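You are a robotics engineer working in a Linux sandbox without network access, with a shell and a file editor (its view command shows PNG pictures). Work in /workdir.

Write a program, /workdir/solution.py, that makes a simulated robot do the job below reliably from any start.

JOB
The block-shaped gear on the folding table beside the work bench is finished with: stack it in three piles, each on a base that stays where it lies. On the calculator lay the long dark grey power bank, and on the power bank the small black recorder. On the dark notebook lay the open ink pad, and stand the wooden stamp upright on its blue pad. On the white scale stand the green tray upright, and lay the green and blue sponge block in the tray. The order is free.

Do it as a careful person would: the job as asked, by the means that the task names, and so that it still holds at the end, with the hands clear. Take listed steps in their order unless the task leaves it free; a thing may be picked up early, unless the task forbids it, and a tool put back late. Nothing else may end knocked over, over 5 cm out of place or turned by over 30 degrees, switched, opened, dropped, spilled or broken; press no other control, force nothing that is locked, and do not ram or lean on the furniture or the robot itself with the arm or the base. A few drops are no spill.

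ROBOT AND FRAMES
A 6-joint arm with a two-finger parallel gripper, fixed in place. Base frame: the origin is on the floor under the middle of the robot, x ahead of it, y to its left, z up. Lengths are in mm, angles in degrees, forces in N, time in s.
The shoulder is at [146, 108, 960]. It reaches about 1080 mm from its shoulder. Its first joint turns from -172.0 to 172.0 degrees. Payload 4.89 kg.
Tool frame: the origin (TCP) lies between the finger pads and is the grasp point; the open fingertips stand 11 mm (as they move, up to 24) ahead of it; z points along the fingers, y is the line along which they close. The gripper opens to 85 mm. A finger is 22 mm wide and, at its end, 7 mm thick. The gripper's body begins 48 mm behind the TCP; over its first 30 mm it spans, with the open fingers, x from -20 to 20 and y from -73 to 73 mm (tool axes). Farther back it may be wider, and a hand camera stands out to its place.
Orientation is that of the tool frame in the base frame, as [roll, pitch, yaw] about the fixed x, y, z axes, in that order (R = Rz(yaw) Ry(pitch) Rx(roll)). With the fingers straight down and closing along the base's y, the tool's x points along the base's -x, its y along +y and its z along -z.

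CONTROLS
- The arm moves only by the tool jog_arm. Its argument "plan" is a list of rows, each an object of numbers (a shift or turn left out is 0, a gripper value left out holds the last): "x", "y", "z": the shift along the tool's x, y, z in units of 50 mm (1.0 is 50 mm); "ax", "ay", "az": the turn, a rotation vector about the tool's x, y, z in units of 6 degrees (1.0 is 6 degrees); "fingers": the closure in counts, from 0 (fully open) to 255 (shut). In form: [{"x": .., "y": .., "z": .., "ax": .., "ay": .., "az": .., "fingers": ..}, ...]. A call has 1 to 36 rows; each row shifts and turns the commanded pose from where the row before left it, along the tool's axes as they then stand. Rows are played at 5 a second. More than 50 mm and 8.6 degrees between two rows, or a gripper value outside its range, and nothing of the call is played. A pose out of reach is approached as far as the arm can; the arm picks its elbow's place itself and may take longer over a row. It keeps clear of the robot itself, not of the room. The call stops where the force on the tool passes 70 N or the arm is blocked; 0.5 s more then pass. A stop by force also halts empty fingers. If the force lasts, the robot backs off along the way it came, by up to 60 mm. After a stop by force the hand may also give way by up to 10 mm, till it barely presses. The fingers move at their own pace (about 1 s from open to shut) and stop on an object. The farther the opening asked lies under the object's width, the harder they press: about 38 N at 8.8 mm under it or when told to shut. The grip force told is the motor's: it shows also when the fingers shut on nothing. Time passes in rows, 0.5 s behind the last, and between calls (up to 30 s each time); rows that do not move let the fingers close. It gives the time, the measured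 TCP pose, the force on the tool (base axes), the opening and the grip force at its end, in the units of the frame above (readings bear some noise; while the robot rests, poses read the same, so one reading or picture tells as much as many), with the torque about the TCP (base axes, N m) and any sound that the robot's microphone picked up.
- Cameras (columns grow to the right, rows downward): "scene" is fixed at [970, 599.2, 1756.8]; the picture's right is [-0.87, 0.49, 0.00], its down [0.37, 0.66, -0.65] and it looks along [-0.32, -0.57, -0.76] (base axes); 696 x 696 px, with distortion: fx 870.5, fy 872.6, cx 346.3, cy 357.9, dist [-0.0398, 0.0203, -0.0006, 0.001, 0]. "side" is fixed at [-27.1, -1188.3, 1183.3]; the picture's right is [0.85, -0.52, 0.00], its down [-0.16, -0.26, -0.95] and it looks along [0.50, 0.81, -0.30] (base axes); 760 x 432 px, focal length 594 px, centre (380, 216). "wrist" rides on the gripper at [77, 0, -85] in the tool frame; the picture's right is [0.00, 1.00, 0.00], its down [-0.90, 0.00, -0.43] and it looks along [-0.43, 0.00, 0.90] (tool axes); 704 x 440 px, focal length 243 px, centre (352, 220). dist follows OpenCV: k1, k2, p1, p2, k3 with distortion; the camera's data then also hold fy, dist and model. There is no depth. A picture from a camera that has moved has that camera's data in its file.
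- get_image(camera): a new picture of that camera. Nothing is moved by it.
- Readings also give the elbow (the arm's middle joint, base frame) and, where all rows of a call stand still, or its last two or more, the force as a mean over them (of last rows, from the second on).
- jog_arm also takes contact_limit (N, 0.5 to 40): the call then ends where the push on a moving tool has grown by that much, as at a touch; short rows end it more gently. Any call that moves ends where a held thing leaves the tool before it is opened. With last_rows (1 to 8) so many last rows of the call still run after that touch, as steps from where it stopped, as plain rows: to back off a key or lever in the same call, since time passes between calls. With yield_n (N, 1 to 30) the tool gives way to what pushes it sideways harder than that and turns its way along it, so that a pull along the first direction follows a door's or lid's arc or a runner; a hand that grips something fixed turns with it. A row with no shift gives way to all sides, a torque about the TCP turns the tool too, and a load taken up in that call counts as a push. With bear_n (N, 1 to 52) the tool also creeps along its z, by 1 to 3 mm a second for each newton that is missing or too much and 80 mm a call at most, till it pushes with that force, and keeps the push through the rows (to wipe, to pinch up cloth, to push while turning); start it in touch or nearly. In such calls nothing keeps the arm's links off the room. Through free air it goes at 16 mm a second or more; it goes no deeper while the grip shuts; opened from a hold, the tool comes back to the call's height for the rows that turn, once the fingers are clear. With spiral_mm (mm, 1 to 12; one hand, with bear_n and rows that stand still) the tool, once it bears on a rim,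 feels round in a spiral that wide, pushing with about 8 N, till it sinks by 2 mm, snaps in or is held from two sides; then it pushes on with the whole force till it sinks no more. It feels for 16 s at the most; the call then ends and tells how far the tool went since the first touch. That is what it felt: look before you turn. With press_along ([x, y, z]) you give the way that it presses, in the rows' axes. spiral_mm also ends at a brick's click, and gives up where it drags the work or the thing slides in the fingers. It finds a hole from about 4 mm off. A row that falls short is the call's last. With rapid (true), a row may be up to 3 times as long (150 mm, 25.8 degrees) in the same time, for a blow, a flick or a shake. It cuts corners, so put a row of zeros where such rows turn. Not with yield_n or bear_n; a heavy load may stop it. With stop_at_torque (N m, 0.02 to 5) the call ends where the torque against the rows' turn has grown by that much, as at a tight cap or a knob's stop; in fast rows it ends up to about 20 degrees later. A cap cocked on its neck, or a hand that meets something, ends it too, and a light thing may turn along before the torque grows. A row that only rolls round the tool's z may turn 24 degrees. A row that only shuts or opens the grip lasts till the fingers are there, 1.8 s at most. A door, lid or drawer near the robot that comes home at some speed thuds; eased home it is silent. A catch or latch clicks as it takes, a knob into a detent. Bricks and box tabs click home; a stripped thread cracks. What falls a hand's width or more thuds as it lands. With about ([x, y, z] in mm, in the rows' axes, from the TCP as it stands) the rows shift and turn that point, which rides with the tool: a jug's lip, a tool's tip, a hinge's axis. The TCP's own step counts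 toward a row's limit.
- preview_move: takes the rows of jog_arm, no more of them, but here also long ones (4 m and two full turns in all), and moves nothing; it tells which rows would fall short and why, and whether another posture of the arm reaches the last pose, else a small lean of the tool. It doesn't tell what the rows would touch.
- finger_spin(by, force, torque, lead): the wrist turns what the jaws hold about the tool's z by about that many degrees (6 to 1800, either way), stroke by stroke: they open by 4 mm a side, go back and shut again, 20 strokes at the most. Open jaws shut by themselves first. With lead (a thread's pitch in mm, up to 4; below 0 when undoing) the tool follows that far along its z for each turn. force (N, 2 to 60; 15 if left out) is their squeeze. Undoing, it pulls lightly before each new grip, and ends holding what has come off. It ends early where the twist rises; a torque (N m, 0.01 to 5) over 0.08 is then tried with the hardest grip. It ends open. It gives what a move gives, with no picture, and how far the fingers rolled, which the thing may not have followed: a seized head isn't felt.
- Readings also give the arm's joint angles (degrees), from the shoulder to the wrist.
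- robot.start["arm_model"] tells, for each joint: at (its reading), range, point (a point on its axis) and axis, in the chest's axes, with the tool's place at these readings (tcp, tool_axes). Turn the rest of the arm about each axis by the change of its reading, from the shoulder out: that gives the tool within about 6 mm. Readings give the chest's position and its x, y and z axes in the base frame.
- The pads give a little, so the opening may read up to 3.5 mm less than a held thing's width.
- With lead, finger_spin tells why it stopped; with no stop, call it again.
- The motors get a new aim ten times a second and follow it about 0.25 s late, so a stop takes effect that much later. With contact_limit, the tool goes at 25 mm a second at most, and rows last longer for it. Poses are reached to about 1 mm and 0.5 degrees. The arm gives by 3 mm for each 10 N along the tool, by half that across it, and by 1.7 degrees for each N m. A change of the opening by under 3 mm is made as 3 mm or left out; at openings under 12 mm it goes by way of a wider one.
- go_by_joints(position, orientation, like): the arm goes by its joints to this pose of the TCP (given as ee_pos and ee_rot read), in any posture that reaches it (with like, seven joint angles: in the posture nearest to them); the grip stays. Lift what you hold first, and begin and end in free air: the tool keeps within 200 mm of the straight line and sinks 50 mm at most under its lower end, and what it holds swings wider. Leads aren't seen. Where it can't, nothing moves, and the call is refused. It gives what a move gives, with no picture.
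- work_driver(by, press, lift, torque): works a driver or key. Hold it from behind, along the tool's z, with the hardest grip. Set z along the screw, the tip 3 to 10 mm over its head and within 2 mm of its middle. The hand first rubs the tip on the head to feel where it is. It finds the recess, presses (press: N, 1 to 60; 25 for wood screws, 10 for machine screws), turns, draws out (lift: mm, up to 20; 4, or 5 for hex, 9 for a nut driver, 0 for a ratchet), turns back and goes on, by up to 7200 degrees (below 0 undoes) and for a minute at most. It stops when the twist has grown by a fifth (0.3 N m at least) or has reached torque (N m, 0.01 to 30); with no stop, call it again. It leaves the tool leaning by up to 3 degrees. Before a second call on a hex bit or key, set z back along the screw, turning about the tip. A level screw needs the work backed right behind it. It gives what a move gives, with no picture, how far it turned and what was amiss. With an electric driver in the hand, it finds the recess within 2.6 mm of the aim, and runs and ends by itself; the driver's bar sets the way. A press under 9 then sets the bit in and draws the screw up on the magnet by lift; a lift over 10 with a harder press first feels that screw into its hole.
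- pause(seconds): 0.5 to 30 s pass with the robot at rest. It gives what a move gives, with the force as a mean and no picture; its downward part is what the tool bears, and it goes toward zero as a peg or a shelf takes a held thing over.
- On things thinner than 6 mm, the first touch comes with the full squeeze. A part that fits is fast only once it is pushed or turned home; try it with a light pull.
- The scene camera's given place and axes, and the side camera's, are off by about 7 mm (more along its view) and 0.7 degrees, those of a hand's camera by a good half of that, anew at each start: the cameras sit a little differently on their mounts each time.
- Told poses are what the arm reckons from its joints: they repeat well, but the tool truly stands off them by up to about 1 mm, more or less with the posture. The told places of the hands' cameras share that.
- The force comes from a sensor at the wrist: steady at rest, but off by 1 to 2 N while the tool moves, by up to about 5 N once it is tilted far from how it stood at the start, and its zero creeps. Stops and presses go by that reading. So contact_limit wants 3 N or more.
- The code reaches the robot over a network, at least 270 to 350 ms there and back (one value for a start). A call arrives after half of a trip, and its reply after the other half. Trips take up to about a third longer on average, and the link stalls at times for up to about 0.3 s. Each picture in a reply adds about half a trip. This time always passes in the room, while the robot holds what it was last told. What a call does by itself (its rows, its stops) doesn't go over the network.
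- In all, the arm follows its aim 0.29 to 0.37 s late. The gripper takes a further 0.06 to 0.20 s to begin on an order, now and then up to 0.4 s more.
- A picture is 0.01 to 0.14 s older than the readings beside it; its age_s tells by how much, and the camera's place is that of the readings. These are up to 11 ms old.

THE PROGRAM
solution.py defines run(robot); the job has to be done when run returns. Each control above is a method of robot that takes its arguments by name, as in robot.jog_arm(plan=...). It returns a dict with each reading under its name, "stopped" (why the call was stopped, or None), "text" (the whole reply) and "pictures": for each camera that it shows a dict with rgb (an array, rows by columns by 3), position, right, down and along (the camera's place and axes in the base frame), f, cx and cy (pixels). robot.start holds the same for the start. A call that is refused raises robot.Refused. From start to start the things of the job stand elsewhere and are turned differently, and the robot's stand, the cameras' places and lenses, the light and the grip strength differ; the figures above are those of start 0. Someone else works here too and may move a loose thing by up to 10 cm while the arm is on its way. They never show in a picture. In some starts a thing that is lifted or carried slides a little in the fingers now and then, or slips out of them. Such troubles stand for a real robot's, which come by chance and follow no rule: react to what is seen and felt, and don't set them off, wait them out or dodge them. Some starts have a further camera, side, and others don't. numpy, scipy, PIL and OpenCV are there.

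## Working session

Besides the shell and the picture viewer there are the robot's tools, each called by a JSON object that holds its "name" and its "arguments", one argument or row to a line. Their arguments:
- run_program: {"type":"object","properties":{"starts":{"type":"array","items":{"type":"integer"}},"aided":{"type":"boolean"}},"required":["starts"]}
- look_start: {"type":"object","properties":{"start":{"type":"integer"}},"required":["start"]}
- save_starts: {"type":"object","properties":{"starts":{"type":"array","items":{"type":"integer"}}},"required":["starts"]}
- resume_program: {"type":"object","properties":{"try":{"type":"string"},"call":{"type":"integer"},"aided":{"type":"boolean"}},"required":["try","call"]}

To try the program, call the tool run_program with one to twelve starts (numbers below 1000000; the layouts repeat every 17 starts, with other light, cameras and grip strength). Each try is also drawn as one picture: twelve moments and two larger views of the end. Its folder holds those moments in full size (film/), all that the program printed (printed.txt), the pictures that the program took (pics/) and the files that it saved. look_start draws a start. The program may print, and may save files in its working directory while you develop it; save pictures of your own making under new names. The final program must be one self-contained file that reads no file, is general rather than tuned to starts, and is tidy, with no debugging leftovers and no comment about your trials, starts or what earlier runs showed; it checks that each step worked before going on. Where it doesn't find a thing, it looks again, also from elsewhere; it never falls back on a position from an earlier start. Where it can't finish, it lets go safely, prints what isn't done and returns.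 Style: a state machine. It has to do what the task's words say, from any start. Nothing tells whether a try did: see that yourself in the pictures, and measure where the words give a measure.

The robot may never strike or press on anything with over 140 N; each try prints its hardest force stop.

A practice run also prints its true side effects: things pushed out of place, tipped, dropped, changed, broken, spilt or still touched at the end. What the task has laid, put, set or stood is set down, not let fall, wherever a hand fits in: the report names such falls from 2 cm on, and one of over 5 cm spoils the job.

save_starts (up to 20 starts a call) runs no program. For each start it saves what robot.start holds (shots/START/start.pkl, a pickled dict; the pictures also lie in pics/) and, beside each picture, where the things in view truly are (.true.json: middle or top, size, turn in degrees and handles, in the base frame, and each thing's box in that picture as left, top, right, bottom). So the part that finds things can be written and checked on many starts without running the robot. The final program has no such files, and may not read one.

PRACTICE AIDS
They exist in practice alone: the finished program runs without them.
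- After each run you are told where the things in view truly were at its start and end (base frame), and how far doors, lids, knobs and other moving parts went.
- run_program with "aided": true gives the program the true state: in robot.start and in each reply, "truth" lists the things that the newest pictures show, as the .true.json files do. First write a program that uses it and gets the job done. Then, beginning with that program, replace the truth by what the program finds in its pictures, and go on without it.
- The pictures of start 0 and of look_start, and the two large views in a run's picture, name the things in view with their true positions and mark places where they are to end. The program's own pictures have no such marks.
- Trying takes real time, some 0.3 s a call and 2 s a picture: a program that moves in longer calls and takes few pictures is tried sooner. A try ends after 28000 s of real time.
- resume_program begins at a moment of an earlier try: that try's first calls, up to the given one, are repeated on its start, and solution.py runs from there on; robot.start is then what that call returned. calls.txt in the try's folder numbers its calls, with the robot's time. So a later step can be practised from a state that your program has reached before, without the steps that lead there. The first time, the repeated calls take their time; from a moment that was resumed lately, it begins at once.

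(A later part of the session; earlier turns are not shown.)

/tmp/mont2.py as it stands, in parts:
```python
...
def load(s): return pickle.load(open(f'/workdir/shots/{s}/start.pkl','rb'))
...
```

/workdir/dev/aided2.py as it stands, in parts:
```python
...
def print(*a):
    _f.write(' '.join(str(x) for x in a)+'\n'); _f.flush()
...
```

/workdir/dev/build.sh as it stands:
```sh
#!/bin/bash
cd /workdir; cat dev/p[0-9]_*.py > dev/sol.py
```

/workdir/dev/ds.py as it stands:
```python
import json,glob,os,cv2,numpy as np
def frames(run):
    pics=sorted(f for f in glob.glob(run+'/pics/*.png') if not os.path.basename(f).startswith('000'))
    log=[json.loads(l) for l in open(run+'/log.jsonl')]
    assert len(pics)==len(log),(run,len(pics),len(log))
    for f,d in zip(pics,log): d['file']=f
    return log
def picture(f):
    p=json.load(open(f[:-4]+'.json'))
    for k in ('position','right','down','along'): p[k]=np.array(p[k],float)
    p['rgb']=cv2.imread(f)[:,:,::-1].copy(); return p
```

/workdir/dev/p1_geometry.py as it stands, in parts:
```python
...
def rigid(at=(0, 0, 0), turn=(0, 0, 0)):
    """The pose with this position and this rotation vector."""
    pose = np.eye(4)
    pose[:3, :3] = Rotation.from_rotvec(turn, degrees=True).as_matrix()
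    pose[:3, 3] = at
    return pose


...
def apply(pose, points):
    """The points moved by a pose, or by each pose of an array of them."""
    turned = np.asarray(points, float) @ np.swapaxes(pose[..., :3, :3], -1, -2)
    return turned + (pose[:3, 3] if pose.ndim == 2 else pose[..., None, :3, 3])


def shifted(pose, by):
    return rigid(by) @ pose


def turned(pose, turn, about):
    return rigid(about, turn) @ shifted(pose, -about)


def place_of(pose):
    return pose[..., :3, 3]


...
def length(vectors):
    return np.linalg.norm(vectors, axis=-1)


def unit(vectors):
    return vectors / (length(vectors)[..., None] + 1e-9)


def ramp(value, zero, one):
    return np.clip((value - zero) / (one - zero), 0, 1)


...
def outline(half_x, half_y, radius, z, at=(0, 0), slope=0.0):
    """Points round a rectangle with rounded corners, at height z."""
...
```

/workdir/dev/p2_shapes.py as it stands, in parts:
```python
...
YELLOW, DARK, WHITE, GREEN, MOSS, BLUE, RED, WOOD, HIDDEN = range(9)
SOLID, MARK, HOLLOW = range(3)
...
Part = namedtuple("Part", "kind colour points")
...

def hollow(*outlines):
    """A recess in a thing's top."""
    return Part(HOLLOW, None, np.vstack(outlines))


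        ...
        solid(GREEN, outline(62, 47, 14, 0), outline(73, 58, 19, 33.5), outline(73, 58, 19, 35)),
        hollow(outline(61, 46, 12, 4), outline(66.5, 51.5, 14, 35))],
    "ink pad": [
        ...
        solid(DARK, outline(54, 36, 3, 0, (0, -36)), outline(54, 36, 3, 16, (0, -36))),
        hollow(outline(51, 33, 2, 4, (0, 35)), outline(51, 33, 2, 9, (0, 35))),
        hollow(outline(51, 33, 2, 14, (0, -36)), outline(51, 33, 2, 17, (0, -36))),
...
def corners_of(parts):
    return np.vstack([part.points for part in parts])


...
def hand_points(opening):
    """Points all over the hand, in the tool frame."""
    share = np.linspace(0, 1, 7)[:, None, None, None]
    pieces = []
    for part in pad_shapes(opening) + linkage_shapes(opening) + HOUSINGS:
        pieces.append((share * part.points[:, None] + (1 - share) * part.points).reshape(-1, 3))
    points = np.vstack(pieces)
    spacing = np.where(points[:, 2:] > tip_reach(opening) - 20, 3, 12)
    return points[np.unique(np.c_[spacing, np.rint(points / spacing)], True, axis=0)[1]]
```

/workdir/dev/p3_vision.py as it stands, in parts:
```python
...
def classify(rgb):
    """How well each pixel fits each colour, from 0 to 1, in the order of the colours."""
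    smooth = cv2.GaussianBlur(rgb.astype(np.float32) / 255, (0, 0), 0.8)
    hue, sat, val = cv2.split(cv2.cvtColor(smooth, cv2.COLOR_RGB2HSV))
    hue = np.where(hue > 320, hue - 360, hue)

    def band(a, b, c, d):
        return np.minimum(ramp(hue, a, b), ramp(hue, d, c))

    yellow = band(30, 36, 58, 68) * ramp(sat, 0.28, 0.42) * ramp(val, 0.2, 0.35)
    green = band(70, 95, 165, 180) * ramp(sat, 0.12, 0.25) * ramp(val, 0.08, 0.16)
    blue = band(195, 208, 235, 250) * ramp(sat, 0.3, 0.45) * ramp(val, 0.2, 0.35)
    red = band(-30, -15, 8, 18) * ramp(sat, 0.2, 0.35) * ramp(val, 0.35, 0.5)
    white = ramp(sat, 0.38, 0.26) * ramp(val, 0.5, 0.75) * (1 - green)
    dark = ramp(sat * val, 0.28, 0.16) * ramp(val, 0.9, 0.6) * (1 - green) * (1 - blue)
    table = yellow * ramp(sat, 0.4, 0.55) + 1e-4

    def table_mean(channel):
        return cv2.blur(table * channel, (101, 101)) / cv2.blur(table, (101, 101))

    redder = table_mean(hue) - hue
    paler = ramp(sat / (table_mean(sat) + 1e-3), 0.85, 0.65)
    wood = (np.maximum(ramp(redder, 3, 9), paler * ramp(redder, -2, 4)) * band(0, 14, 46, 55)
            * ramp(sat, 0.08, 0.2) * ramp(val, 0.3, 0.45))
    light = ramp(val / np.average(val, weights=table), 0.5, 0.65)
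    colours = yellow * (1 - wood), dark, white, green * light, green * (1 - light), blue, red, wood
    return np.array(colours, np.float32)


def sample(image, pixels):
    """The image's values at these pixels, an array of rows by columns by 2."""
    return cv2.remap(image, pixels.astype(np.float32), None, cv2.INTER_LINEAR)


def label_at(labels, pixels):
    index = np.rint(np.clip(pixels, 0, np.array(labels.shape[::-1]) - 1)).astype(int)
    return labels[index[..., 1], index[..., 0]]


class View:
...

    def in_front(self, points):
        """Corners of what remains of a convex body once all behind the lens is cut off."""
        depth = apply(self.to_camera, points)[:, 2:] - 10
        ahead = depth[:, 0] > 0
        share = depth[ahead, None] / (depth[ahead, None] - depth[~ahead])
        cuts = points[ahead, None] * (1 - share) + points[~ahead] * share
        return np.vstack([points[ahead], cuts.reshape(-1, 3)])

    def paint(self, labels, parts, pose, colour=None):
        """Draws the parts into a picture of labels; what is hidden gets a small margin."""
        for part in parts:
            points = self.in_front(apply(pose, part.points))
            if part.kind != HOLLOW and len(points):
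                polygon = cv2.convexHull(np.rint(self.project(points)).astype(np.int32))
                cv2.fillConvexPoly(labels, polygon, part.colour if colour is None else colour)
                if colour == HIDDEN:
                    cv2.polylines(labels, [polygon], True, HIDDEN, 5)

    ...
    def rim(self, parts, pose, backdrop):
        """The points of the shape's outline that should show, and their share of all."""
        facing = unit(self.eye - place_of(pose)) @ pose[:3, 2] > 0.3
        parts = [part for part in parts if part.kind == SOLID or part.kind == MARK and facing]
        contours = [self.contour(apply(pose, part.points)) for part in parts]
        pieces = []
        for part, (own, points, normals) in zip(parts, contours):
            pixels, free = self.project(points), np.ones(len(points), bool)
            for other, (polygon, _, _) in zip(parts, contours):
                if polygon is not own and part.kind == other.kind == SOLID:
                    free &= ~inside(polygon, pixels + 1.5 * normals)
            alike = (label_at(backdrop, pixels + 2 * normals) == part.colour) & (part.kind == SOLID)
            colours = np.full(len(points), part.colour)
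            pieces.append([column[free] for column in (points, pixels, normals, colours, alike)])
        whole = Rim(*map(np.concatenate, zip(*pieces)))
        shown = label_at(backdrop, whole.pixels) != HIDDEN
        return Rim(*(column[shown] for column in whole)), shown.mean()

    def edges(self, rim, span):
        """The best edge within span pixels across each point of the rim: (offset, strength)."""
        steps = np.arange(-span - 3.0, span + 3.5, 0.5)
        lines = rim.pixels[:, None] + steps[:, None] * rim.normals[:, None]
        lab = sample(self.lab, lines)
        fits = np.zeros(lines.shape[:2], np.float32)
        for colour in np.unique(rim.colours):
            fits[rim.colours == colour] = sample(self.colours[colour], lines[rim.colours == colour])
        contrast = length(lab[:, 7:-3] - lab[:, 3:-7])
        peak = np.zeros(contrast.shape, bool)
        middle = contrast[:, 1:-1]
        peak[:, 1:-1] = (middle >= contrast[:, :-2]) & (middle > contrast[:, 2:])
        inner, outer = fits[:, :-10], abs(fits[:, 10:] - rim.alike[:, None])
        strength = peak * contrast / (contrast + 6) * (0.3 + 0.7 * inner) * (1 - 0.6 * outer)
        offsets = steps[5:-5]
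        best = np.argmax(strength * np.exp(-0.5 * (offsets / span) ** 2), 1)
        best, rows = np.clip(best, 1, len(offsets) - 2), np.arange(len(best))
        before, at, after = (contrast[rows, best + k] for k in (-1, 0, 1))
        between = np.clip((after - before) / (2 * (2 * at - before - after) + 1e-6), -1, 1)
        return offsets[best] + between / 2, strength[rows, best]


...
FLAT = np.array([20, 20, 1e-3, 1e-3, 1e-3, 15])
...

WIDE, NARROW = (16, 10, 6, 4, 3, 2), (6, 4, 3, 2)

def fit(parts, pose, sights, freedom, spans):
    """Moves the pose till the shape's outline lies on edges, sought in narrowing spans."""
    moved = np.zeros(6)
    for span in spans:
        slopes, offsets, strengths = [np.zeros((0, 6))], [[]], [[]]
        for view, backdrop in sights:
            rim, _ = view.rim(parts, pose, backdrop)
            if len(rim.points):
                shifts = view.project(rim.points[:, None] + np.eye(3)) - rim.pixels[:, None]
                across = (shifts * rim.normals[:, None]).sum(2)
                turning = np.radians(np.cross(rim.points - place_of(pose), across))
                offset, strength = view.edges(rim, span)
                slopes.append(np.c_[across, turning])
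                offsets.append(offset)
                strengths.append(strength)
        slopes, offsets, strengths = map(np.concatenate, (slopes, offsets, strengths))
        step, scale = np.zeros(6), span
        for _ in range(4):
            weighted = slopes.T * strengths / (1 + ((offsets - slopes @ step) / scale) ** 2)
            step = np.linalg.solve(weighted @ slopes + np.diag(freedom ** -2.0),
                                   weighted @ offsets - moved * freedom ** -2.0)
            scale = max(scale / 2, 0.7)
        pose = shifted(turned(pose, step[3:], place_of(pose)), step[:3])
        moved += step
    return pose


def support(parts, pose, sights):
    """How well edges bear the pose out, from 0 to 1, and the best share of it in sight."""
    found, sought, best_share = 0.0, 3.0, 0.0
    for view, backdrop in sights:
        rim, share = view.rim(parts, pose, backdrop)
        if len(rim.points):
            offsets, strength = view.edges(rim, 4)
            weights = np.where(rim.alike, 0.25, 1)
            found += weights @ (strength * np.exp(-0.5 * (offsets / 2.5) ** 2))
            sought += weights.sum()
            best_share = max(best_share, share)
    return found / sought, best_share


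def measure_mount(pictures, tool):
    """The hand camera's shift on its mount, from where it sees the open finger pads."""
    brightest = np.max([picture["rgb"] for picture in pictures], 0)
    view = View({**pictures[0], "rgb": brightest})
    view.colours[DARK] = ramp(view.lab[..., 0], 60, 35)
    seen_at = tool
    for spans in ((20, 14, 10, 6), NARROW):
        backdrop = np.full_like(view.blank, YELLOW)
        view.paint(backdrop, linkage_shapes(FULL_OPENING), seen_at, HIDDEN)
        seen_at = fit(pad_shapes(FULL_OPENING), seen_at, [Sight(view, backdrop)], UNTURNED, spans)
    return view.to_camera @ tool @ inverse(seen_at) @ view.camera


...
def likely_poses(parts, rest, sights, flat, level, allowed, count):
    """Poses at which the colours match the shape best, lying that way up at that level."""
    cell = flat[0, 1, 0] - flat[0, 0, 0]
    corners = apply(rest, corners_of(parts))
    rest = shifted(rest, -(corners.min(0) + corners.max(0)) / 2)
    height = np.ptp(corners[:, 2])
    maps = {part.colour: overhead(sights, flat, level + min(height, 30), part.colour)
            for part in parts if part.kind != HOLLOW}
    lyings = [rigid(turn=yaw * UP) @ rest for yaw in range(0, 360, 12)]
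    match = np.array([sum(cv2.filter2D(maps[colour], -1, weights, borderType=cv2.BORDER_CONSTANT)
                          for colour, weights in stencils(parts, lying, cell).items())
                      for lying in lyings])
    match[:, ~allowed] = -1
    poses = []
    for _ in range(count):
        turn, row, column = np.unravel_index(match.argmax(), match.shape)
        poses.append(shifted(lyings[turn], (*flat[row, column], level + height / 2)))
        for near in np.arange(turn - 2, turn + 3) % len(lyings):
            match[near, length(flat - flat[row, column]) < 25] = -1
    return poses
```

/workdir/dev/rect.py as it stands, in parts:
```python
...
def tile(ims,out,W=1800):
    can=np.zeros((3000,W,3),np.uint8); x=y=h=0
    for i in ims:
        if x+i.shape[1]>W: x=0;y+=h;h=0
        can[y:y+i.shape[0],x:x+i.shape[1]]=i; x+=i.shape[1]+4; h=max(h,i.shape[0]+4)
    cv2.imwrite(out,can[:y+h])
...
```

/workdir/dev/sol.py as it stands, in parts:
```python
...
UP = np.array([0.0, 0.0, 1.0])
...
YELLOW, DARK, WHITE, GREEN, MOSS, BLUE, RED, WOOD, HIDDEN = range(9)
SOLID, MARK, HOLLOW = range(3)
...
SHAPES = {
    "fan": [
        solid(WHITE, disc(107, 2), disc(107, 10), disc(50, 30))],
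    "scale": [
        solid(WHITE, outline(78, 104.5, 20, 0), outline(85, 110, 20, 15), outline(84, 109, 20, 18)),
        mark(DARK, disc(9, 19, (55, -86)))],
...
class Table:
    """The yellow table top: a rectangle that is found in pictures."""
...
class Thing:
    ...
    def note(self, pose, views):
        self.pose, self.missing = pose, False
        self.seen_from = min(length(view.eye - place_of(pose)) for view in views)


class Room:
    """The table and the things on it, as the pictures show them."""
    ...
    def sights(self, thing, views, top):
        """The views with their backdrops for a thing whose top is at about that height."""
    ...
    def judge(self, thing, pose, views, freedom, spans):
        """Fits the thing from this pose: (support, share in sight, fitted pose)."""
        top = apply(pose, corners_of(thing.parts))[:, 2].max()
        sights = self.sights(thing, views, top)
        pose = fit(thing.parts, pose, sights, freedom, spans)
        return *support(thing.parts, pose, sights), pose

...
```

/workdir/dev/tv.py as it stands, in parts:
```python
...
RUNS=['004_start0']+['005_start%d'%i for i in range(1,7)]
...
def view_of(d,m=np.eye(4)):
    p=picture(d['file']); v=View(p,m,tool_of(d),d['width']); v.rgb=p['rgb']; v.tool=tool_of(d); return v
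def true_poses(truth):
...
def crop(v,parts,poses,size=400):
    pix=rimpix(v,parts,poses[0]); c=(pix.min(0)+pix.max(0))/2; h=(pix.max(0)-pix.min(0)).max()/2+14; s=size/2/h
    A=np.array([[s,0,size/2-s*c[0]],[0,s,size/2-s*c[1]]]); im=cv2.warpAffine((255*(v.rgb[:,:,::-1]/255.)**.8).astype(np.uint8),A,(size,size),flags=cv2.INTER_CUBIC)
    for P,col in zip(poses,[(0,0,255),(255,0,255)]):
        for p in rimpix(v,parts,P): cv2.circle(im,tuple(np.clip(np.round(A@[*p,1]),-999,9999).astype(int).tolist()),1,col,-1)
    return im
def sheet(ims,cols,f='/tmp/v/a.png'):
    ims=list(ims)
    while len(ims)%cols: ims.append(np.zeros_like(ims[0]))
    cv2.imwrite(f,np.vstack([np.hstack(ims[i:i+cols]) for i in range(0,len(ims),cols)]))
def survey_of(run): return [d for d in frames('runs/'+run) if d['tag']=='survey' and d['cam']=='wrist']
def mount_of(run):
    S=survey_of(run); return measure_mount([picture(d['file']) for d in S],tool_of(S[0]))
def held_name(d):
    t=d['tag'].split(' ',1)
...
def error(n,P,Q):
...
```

View /tmp/v/a.png

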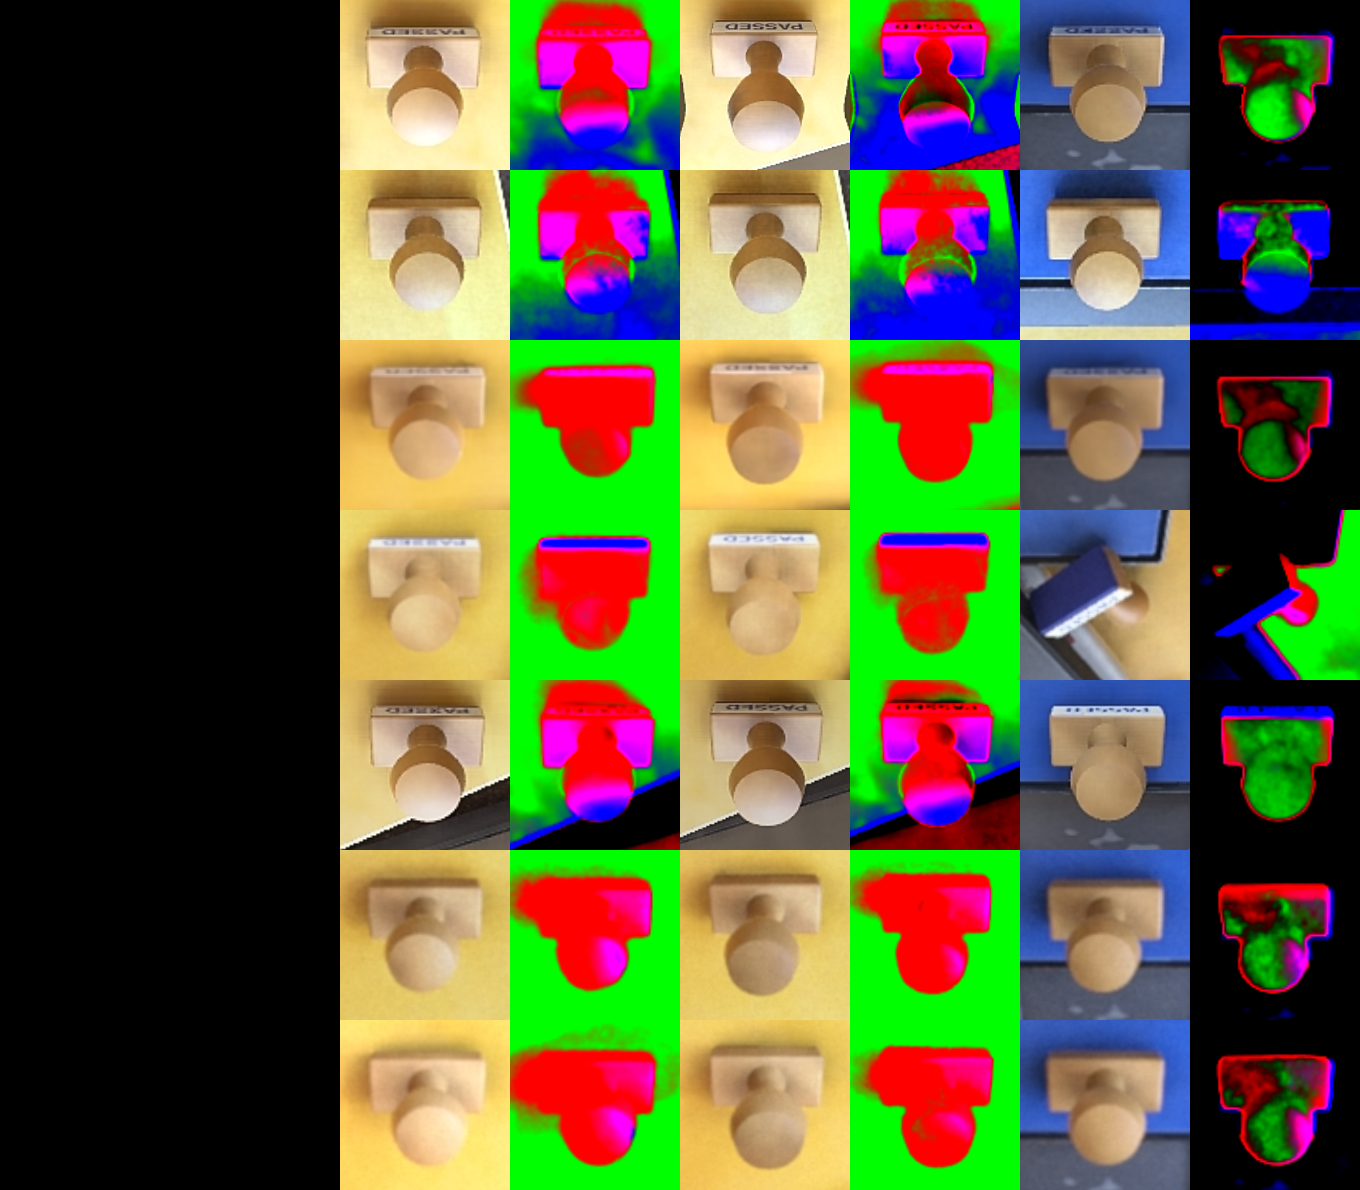

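```bash
cd /workdir && cat > dev/t_stats.py <<'E'
from tv import *
M=pickle.load(open('/workdir/dev/best_mounts.pkl','rb')); D={k:[] for k in('stamp','table','shade','tray','sponge','sblue')}
rng=np.random.default_rng(0)
for run in RUNS:
  for d in frames('runs/'+run):
    if d['cam']!='wrist' or d['tag'].split()[0] not in('survey','hover','near','around','placed'): continue
    v=view_of(d,M[run]); TP=true_poses(d['truth'])
    smooth=cv2.GaussianBlur(v.rgb.astype(np.float32)/255,(0,0),.8); hsv=cv2.cvtColor(smooth,cv2.COLOR_RGB2HSV)
    h,s,val=cv2.split(hsv); tb=(h>32)&(h<62)&(s>.45)&(val>.35)
    ref=np.median(hsv[tb],0); refrgb=np.median(smooth[tb],0)
    lab=np.zeros_like(v.blank); lab[:]=99
    tr=TP.get('tray')
    for n in sorted(TP,key=lambda n:apply(TP[n][0],corners_of(SHAPES[n]))[:,2].max()):
        P,t=TP[n]
        for k,p in enumerate(SHAPES[n]):
            if p.kind==SOLID: v.paint(lab,[p],P,{'stamp':20,'tray':21,'sponge':23-k}.get(n,30) if t<1 and length(P[:3,3]-v.eye)<420 else 31)
    lab[v.blank==HIDDEN]=40
    def add(k,m,N=300):
        i=np.flatnonzero(m)
        if len(i)>30: i=rng.choice(i,N); D[k].append(np.c_[hsv.reshape(-1,3)[i],np.tile(ref,(N,1))])
    er=lambda m,k:cv2.erode(m.astype(np.uint8),np.ones((k,k)))>0
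    add('stamp',er(lab==20,5)); add('tray',er(lab==21,7)); add('sponge',er(lab==22,7)); add('sblue',er(lab==23,5))
    add('table',er(lab==99,9)&~er(lab!=20,51)&(h>25)&(h<70)&(s*val>.17))
    add('shade',er(lab==99,7)&~er(lab==99,25)&(h>25)&(h<70)&(s*val>.2))
D={k:np.vstack(v) for k,v in D.items()}; pickle.dump(D,open('/tmp/D.pkl','wb'))
def plot(keys,fx,fy,rx,ry):
    im=np.zeros((400,400,3))
    for c,k in enumerate(keys):
        H=np.histogram2d(fy(D[k]),fx(D[k]),80,[ry,rx])[0][::-1]; im[...,c]=cv2.resize(np.log1p(H)/np.log1p(H.max()),(400,400),interpolation=0)
    im=(im*255).astype(np.uint8)
    for i in range(5):
        cv2.putText(im,'%.2f'%(rx[0]+(rx[1]-rx[0])*i/5),(80*i,395),0,.4,(255,255,255)); cv2.putText(im,'%.2f'%(ry[0]+(ry[1]-ry[0])*(i+1)/5),(0,412-80*(i+1)),0,.4,(255,255,255))
        im[:,80*i]=60; im[80*i]=60
    return im
sheet([plot(['shade','table','stamp'],lambda a:a[:,0]-a[:,3],lambda a:a[:,1]/a[:,4],(-30,20),(0,1.5)),
 plot(['shade','table','stamp'],lambda a:a[:,0]-a[:,3],lambda a:a[:,2]/a[:,5],(-30,20),(0,1.5)),
 plot(['sblue','tray','sponge'],lambda a:a[:,0],lambda a:a[:,2]/a[:,5],(70,270),(0,1.25)),
 plot(['sblue','tray','sponge'],lambda a:a[:,1],lambda a:a[:,2]/a[:,5],(0,1),(0,1.25))],4)
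E
python dev/t_stats.py
```

```text
(no output)
```

View /tmp/v/a.png

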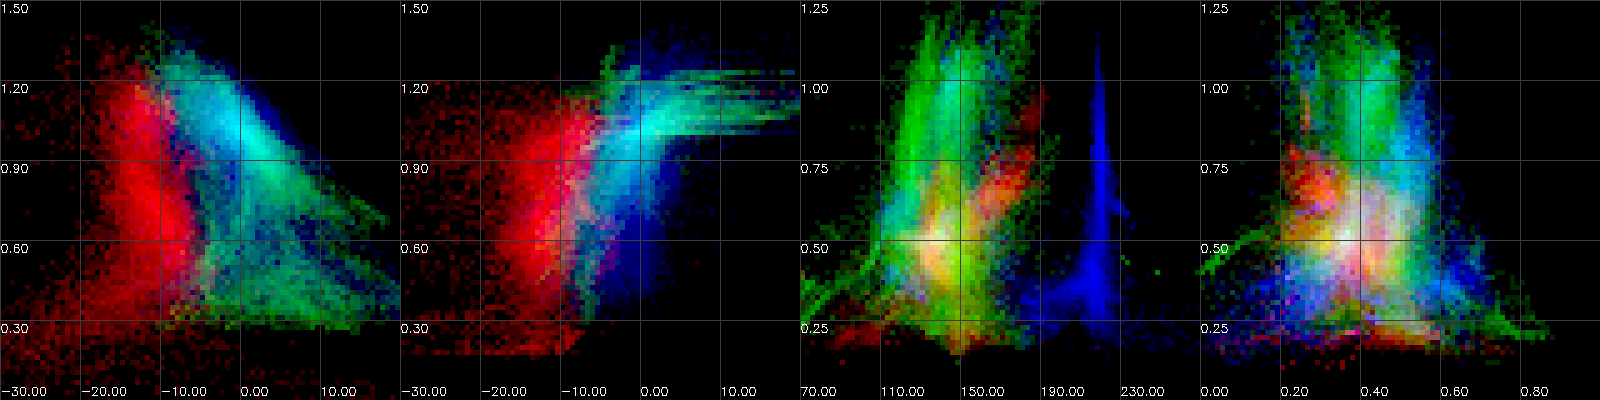

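```bash
cd /workdir && python - <<'E'
s=open('dev/p3_vision.py').read()
a=s.index('    table = yellow * ramp'); b=s.index('    return np.array(colours')
s=s[:a]+'''    table = yellow * ramp(sat, 0.4, 0.5) > 0.5
    table_hue, table_sat, table_val = np.median(hsv[table], 0) if table.any() else (44, 0.6, 0.8)
    wood = (ramp(table_hue - hue - 7 * sat / table_sat, -1, 3) * ramp(hue, -10, 10)
            * ramp(sat, 0.05, 0.14) * ramp(val, 0.2, 0.35))
    bright = val / table_val
    colours = (yellow * (1 - wood), dark, white, green * ramp(bright, 0.1, 0.6),
               green * ramp(bright, 0.9, 0.65), blue, red, wood)
'''+s[b:]
s=s.replace('''    hue, sat, val = cv2.split(cv2.cvtColor(smooth, cv2.COLOR_RGB2HSV))
''','''    hsv = cv2.cvtColor(smooth, cv2.COLOR_RGB2HSV)
    hue, sat, val = cv2.split(hsv)
''').replace("green = band(70, 95, 165, 180)","green = band(70, 95, 175, 195)")
open('dev/p3_vision.py','w').write(s)
E
dev/build.sh
cat > dev/t_score.py <<'E'
from tv import *
rng=np.random.default_rng(0); R=[]
def room_of(run,V,TP): pass
for run in RUNS:
  m=mount_of(run); table=Table([view_of(d,m) for d in survey_of(run)],700); known={}
  for d in frames('runs/'+run):
    if d['cam']!='wrist': continue
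    known.update(true_poses(d['truth'])); kind=d['tag'].split()[0]
    if kind not in('survey','hover','near','around','placed','over'): continue
    v=view_of(d,m); room=Room(table)
    for n,(P,t) in known.items():
        if n in('power bank','recorder') and P[2,3]>705 or (n in('power bank','recorder') and t>0 and t<5):
            P=P.copy(); P[2,3]=P[2,3]; P=turned(P,3.1*known['calculator'][0][:3,0],P[:3,3]+14*UP) if t>1 else P
        room.things[n].note(P,[v])
    room.things['fan'].note(rigid(table.pose[:3,3]+(140,36,0)),[v])
    if held_name(d): room.held=[room.things[held_name(d)]]
    for n,(P,t) in true_poses(d['truth']).items():
        th=room.things[n]
        if t>4 or th in room.held: continue
        P=th.pose; dist=length(P[:3,3]-v.eye); steep=unit(v.eye-P[:3,3])[2]
        if dist>520: continue
        sc,sh,Q=room.judge(th,turned(shifted(P,(*rng.normal(0,2,2),0)),rng.normal(0,1.5)*UP,P[:3,3]),[v],FLAT,NARROW)
        if sh<.3: continue
        a=rng.uniform(0,7); F=turned(shifted(P,rng.uniform(30,100)*np.array([np.cos(a),np.sin(a),0])),rng.normal(0,15)*UP,P[:3,3])
        fs,fh,_=room.judge(th,F,[v],FLAT,NARROW)
        R.append(dict(n=n+('+' if P[2,3]>702 else ''),run=run,f=d['file'],tag=d['tag'],sc=sc,sh=sh,dist=dist,steep=steep,err=error(n,P,Q),fs=fs,fh=fh,P=P,Q=Q))
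pickle.dump(R,open('/tmp/R.pkl','wb'))
for n in sorted({r['n'] for r in R}):
  for lab,sel in(('steep',lambda r:r['steep']>.8),('slant',lambda r:.55<r['steep']<=.8)):
    A=[r for r in R if r['n']==n and sel(r) and r['sh']>.45]
    if not A: continue
    F=[r['fs'] for r in A if r['fh']>.45] or [0]; e=np.array([r['err'] for r in A])
    print(f'{n:12s}',lab,len(A),'true',np.round(np.percentile([r['sc'] for r in A],[0,10,50]),2),'false',np.round(np.percentile(F,[50,90,100]),2),'xy',np.round(np.percentile(length(e[:,:2]),[50,90,100]),1),'yaw',np.round(np.percentile(abs(e[:,3]),[90,100]),1))
E
python dev/t_score.py
```

```text
calculator   steep 15 true [0.68 0.76 0.79] false [0.12 0.18 0.22] xy [2.1 3.5 4.9] yaw [0.5 0.6]
calculator   slant 23 true [0.42 0.5  0.68] false [0.11 0.17 0.3 ] xy [2.3 3.2 5.8] yaw [0.6 0.9]
ink pad      steep 22 true [0.58 0.66 0.75] false [0.09 0.17 0.27] xy [1.1 2.2 3.2] yaw [0.7 0.9]
ink pad      slant 12 true [0.33 0.41 0.72] false [0.08 0.17 0.31] xy [3.1 4.4 5.2] yaw [1.2 1.5]
ink pad+     steep 29 true [0.58 0.62 0.67] false [0.08 0.2  0.24] xy [1.2 1.8 2.8] yaw [0.5 0.9]
ink pad+     slant 20 true [0.38 0.49 0.66] false [0.09 0.14 0.21] xy [3.  4.2 4.7] yaw [0.9 4.7]
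notebook     steep 40 true [0.3  0.43 0.61] false [0.1  0.21 0.42] xy [1.3 4.  8.9] yaw [0.6 5.3]
notebook     slant 17 true [0.55 0.56 0.6 ] false [0.08 0.19 0.21] xy [2.  6.4 7.3] yaw [0.8 1.2]
power bank   steep 37 true [0.67 0.69 0.77] false [0.09 0.14 0.18] xy [1.  2.6 3.7] yaw [0.5 0.6]
power bank   slant 14 true [0.39 0.45 0.71] false [0.08 0.18 0.36] xy [1.8 3.2 3.4] yaw [0.9 1.2]
power bank+  steep 14 true [0.39 0.45 0.64] false [0.1  0.17 0.2 ] xy [1.3 3.5 4.4] yaw [2.1 4.2]
power bank+  slant 8 true [0.2  0.33 0.62] false [0.09 0.14 0.16] xy [2.  2.8 3.7] yaw [1.9 3.9]
recorder     steep 48 true [0.27 0.58 0.75] false [0.07 0.14 0.24] xy [1.2 2.9 5.3] yaw [0.5 0.7]
recorder     slant 19 true [0.61 0.68 0.74] false [0.11 0.19 0.22] xy [2.2 3.7 4. ] yaw [0.5 0.5]
recorder+    steep 6 true [0.64 0.64 0.65] false [0.06 0.2  0.25] xy [0.9 1.9 2. ] yaw [2.7 2.7]
scale        steep 46 true [0.12 0.73 0.79] false [0.08 0.2  0.36] xy [1.2 3.  7.1] yaw [0.4 0.6]
scale        slant 29 true [0.4  0.51 0.76] false [0.11 0.24 0.38] xy [ 2.5  4.8 10.7] yaw [0.5 1. ]
sponge       steep 41 true [0.27 0.47 0.6 ] false [0.07 0.11 0.16] xy [1.4 2.7 3.3] yaw [0.8 1.2]
sponge       slant 18 true [0.41 0.42 0.62] false [0.07 0.1  0.13] xy [1.3 2.5 3. ] yaw [0.9 1. ]
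sponge+      steep 7 true [0.19 0.19 0.21] false [0.1  0.14 0.18] xy [0.7 1.8 2.2] yaw [0.6 0.6]
sponge+      slant 22 true [0.16 0.18 0.24] false [0.12 0.19 0.23] xy [ 3.5 11.3 14.9] yaw [1.  1.2]
stamp        steep 34 true [0.23 0.41 0.55] false [0.05 0.09 0.12] xy [1.  3.2 6.2] yaw [1.6 2.9]
stamp        slant 29 true [0.24 0.41 0.58] false [0.09 0.15 0.25] xy [1.9 3.2 4. ] yaw [1.  1.3]
stamp+       steep 6 true [0.6  0.6  0.66] false [0.09 0.12 0.12] xy [0.7 1.6 1.7] yaw [2.  3.3]
tray         steep 30 true [0.72 0.75 0.78] false [0.08 0.16 0.28] xy [1.5 2.9 3.8] yaw [0.3 0.8]
tray         slant 11 true [0.35 0.37 0.61] false [0.06 0.08 0.1 ] xy [0.8 3.2 6. ] yaw [0.4 0.4]
tray+        steep 23 true [0.61 0.68 0.74] false [0.07 0.1  0.24] xy [0.9 1.5 1.9] yaw [0.4 1.1]
tray+        slant 21 true [0.41 0.43 0.61] false [0.12 0.2  0.35] xy [2.1 4.4 5. ] yaw [0.5 0.8]
```

```bash
cd /workdir && cat > dev/t_worst.py <<'E'
from tv import *
R=pickle.load(open('/tmp/R.pkl','rb')); ims=[]; M={}
A=[r for r in R if r['steep']>.8 and r['sh']>.45]; out=[]
for n in sys.argv[1:]:
    out+=sorted([r for r in A if r['n']==n],key=lambda r:r['sc'])[:2]
for r in out:
    d=[d for d in frames('runs/'+r['run']) if d['file']==r['f']][0]; v=view_of(d,mount_of(r['run']))
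    im=crop(v,SHAPES[r['n'].strip('+')],[r['Q']],330); cv2.putText(im,f"{r['run'][-6:]} {r['tag'][:16]} {r['sc']:.2f} {r['sh']:.2f}",(2,14),0,.5,(255,255,255),2);cv2.putText(im,f"{r['run'][-6:]} {r['tag'][:16]} {r['sc']:.2f} {r['sh']:.2f}",(2,14),0,.5,(0,0,0),1); ims.append(im)
sheet(ims,4)
E
python dev/t_worst.py sponge+ sponge stamp scale recorder notebook
```

```text
(no output)
```

View /tmp/v/a.png

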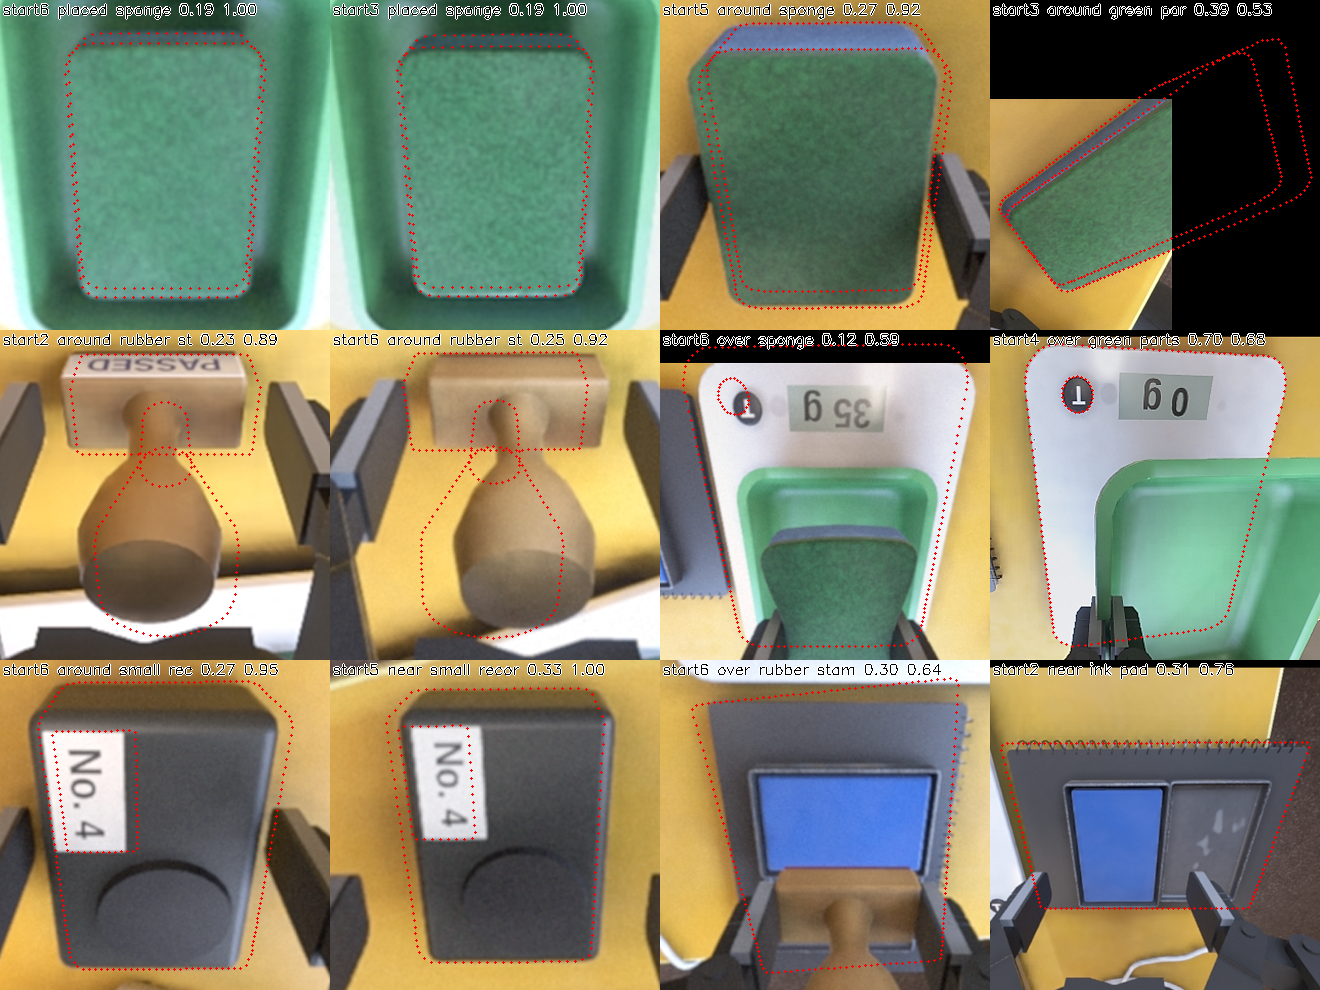

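```bash
cd /workdir && python - <<'E'
s=open('dev/p2_shapes.py').read()
s=s.replace('''def hollow(*outlines):''','''def hollow(colour, *outlines):''').replace("Part(HOLLOW, None,","Part(HOLLOW, colour,")
s=s.replace("hollow(outline(61,","hollow(MOSS, outline(61,").replace("hollow(outline(51,","hollow(DARK, outline(51,")
open('dev/p2_shapes.py','w').write(s)
s=open('dev/p3_vision.py').read()
s=s.replace("if part.kind != HOLLOW and len(points):","if len(points):")
s=s.replace('''        pieces = []
        for part, (own, points, normals)''','''        body_colours = [part.colour for part in parts if part.kind == SOLID]
        pieces = []
        for part, (own, points, normals)''')
s=s.replace('''            alike = (label_at(backdrop, pixels + 2 * normals) == part.colour) & (part.kind == SOLID)
            colours = np.full(len(points), part.colour)
''','''            colours = np.zeros((len(points), len(self.colours)), bool)
            colours[:, body_colours if part.kind == SOLID else part.colour] = True
            alike = np.isin(label_at(backdrop, pixels + 2 * normals), body_colours)
            alike &= part.kind == SOLID
''')
s=s.replace('''        for colour in np.unique(rim.colours):
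            fits[rim.colours == colour] = sample(self.colours[colour], lines[rim.colours == colour])
''','''        for colour in np.flatnonzero(rim.colours.any(0)):
            fits = np.maximum(fits, sample(self.colours[colour], lines) * rim.colours[:, [colour]])
''')
s=s.replace('''    def in_front(self''','''    def pixels_for(self, millimetres, pose):
        """How many pixels that length spans at this pose, but no fewer than edges need."""
        return max(2.5, millimetres * self.focus[0] / length(place_of(pose) - self.eye))

    def in_front(self''')
s=s.replace("offset, strength = view.edges(rim, span)","offset, strength = view.edges(rim, view.pixels_for(span, pose))")
s=s.replace("step, scale = np.zeros(6), span","step, scale = np.zeros(6), sights[0].view.pixels_for(span, pose)")
s=s.replace("WIDE, NARROW = (16, 10, 6, 4, 3, 2), (6, 4, 3, 2)","WIDE, NARROW = (18, 12, 8, 5), (8, 5, 3, 2, 1)")
s=s.replace('''            offsets, strength = view.edges(rim, 4)
''','''            span = view.pixels_for(1.5, pose)
            offsets, strength = view.edges(rim, 1.5 * span)
''').replace("(offsets / 2.5) ** 2","(offsets / span) ** 2")
s=s.replace("for spans in ((20, 14, 10, 6), NARROW):","for spans in ((10, 7, 5, 3), (2, 1, 1)):")
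s=s.replace("steps = np.arange(-span - 3.0, span + 3.5, 0.5)","steps = np.arange(-round(span) - 3, round(span) + 3.5, 0.5)")
s=s.replace("for part in parts if part.kind != HOLLOW}","for part in parts}")
open('dev/p3_vision.py','w').write(s)
E
dev/build.sh; python dev/t_score.py | grep -v slant;  python dev/t_worst.py sponge+ sponge stamp "power bank+" recorder notebook
```

```text
calculator   steep 15 true [0.68 0.76 0.79] false [0.12 0.18 0.23] xy [2.1 3.5 4.9] yaw [0.5 0.6]
ink pad      steep 22 true [0.57 0.66 0.75] false [0.09 0.23 0.26] xy [1.1 2.2 3.1] yaw [0.7 0.9]
ink pad+     steep 29 true [0.58 0.62 0.68] false [0.09 0.23 0.25] xy [1.1 1.8 2.8] yaw [0.5 1.3]
notebook     steep 41 true [0.36 0.47 0.6 ] false [0.09 0.28 0.4 ] xy [1.4 3.2 8.1] yaw [0.6 1.2]
power bank   steep 37 true [0.68 0.7  0.77] false [0.09 0.15 0.41] xy [0.9 2.7 3.7] yaw [0.5 0.6]
power bank+  steep 14 true [0.38 0.44 0.64] false [0.1  0.2  0.25] xy [1.4 4.3 6. ] yaw [2.  4.2]
recorder     steep 48 true [0.57 0.68 0.75] false [0.08 0.18 0.29] xy [1.1 2.6 3.5] yaw [0.5 0.7]
recorder+    steep 6 true [0.62 0.64 0.66] false [0.06 0.27 0.41] xy [1.  1.6 1.7] yaw [2.  2.2]
scale        steep 46 true [0.7  0.73 0.79] false [0.08 0.19 0.36] xy [1.2 2.8 3.3] yaw [0.4 0.5]
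sponge       steep 41 true [0.46 0.58 0.69] false [0.07 0.12 0.2 ] xy [1.3 2.8 2.9] yaw [0.8 1.2]
sponge+      steep 7 true [0.45 0.45 0.46] false [0.13 0.29 0.34] xy [0.7 3.5 5.3] yaw [0.6 0.7]
stamp        steep 34 true [0.37 0.46 0.56] false [0.06 0.11 0.15] xy [0.9 2.4 5. ] yaw [1.5 2.9]
stamp+       steep 6 true [0.6  0.6  0.66] false [0.09 0.12 0.12] xy [0.8 1.6 1.7] yaw [3.  5.2]
tray         steep 30 true [0.72 0.75 0.78] false [0.08 0.15 0.27] xy [1.4 2.9 3.8] yaw [0.3 0.8]
tray+        steep 23 true [0.61 0.68 0.74] false [0.08 0.1  0.24] xy [0.9 1.5 1.9] yaw [0.4 1.1]
```

```bash
cd /workdir && grep -h -A1 "LOST" runs/005_start[23]/out.txt | cut -c1-260 | head -24; grep -h "INHAND" runs/005_start[23]/out.txt | grep -v ink | grep -v "tilt 0\|tilt None" | head -20; grep -h "grip" runs/005_start[14]/out.txt | head -12; cat runs/005_start1/pics/011_wrist.json | head -c 600; grep -h " go " runs/005_start4/out.txt | cut -c1-80 | sed -n 6,22p
```

```text
LOST t: 42.5
ee_pos: [915.1, 99.1, 805.1]
--
LOST t: 71.2
ee_pos: [659.9, 40.0, 804.4]
--
LOST t: 131.0
ee_pos: [667.2, 10.7, 813.3]
--
LOST t: 267.4
ee_pos: [619.9, -219.3, 751.7]
--
LOST t: 329.4
ee_pos: [584.4, 125.1, 753.0]
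--
LOST t: 40.2
ee_pos: [608.2, -108.6, 804.6]
--
LOST t: 68.5
ee_pos: [646.9, -350.0, 815.1]
  INHAND mid green parts tray [-98.  26.  86.] tilt 3 w 0.0
  INHAND lost green parts tray [-98.  26.  86.] tilt 3 w 0.0
  INHAND lifted green parts tray [ -0. -51.  25.] tilt 3 w 2.7
  INHAND mid green parts tray [ -0. -50.  25.] tilt 3 w 2.7
  INHAND over green parts tray [ -1. -49.  31.] tilt 3 w 2.7
  INHAND set green parts tray [ -1. -50.  31.] tilt 2 w 2.7
  INHAND over power bank [-2.  0.  6.] tilt 1 w 78.0
  INHAND set power bank [-1.  1.  6.] tilt 3 w 78.0
  INHAND set small recorder [ 1.  0. 15.] tilt 3 w 60.1
  INHAND set power bank [-0.  0.  6.] tilt 5 w 78.0
  grip 0 72.4 37.6 [0.8, 1.0, 6.1] 28.2 
  grip 85 85.3 0.0 [0.3, 0.7, -0.1] 44.3 
  grip 0 2.8 32.7 [0.5, 0.2, -0.1] 62.0 
  grip 19 18.8 0.1 [-0.4, 0.3, 0.1] 81.6 
  grip 48 49.6 5.6 [-0.3, 1.2, 3.8] 100.8 
  grip 70 70.4 0.0 [0.5, 0.2, -0.1] 117.0 
  grip 0 78.0 37.7 [0.2, 0.8, -0.3] 135.1 
  grip 85 85.3 0.1 [0.4, 0.9, -0.3] 152.4 
  grip 0 60.1 37.5 [-0.2, 0.4, 0.5] 169.5 
  grip 76 76.4 0.1 [0.0, 0.2, 0.6] 185.7 
  grip 0 51.9 37.0 [-0.2, 0.5, 0.3] 205.5 
  grip 68 68.0 0.0 [0.3, 0.6, -0.3] 222.5 
{"position": [803.0, 200.9, 983.4], "right": [0.0006, 1.0, -0.0017], "down": [0.9021, 0.0002, 0.4316], "along": [0.4316, -0.0018, -0.9021], "f": 242.6, "cx": 352.0, "cy": 220.0, "age_s": 0.024}  go  [630.  50. 900.] err [ 0.9 -0.2  0.5] F [0.1, 0.2, -0.2] [-0.03, 0.02, 0.0
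  go  [ 579.6 -519.   900. ] err [ 0.   0.2 -0.2] F [-0.2, 0.7, 0.0] [-0.11, -0.
  go  [ 579.6 -519.   830. ] err [ 0.7  0.3 -0.9] F [0.9, 0.2, 0.6] [-0.03, 0.12
  go  [ 579.6 -519.   759.8] err [ 0.8 -0.1 -0.8] F [0.3, 0.6, 0.0] [-0.09, 0.05
  go  [ 579.6 -519.   721.8] err [ 0.8  0.  -1.1] F [-0.2, 0.2, 0.4] [-0.03, -0.
  go lift [ 579.6 -519.   746.8] err [ 0.7  0.3 -1.9] F [0.2, 0.5, -1.0] [-0.06,
  go lift [ 579.6 -519.   805. ] err [ 0.4 -0.6  0.1] F [-0.6, 0.0, -0.9] [0.0, 
  go carry [610.  42. 805.] err [ 1.8 -1.3  1.6] F [-0.1, 0.0, -0.6] [0.01, -0.0
  go carry [902.2 102.  805. ] err [-0.1 -0.8  1. ] F [0.1, 0.0, -0.3] [0.01, -0
  go  [902.2 102.  746.8] err [ 0.5 -1.2  1.3] F [-0.1, 0.0, -0.9] [0.02, -0.01,
  go set [902.2 102.  726.8] err [ 0.2 -1.4  6.7] F [-0.2, 0.1, 0.3] [0.02, 0.04
  go  [902.4 100.6 768.5] err [ 0.2 -0.2  0.1] F [0.1, 0.0, -0.4] [-0.01, 0.0, -
  go  [902.2 102.  860. ] err [-0.9  0.2  0.7] F [-0.1, 0.5, -1.2] [-0.07, -0.01
  go  [630.  50. 860.] err [-0.4  0.1 -1.4] F [-0.9, 0.1, 0.3] [0.0, -0.11, 0.0]
  go  [ 650. -300.  860.] err [ 0.2  1.4 -0.7] F [-0.8, 0.3, -0.4] [-0.04, -0.11
  go  [ 650. -300.  830.] err [ 0.5  1.3 -0.8] F [-0.8, 0.7, 0.4] [-0.11, -0.12,
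  go  [ 639.9 -300.   775. ] err [-0.   1.8 -1.2] F [0.8, 0.2, -0.1] [-0.03, 0.1
```

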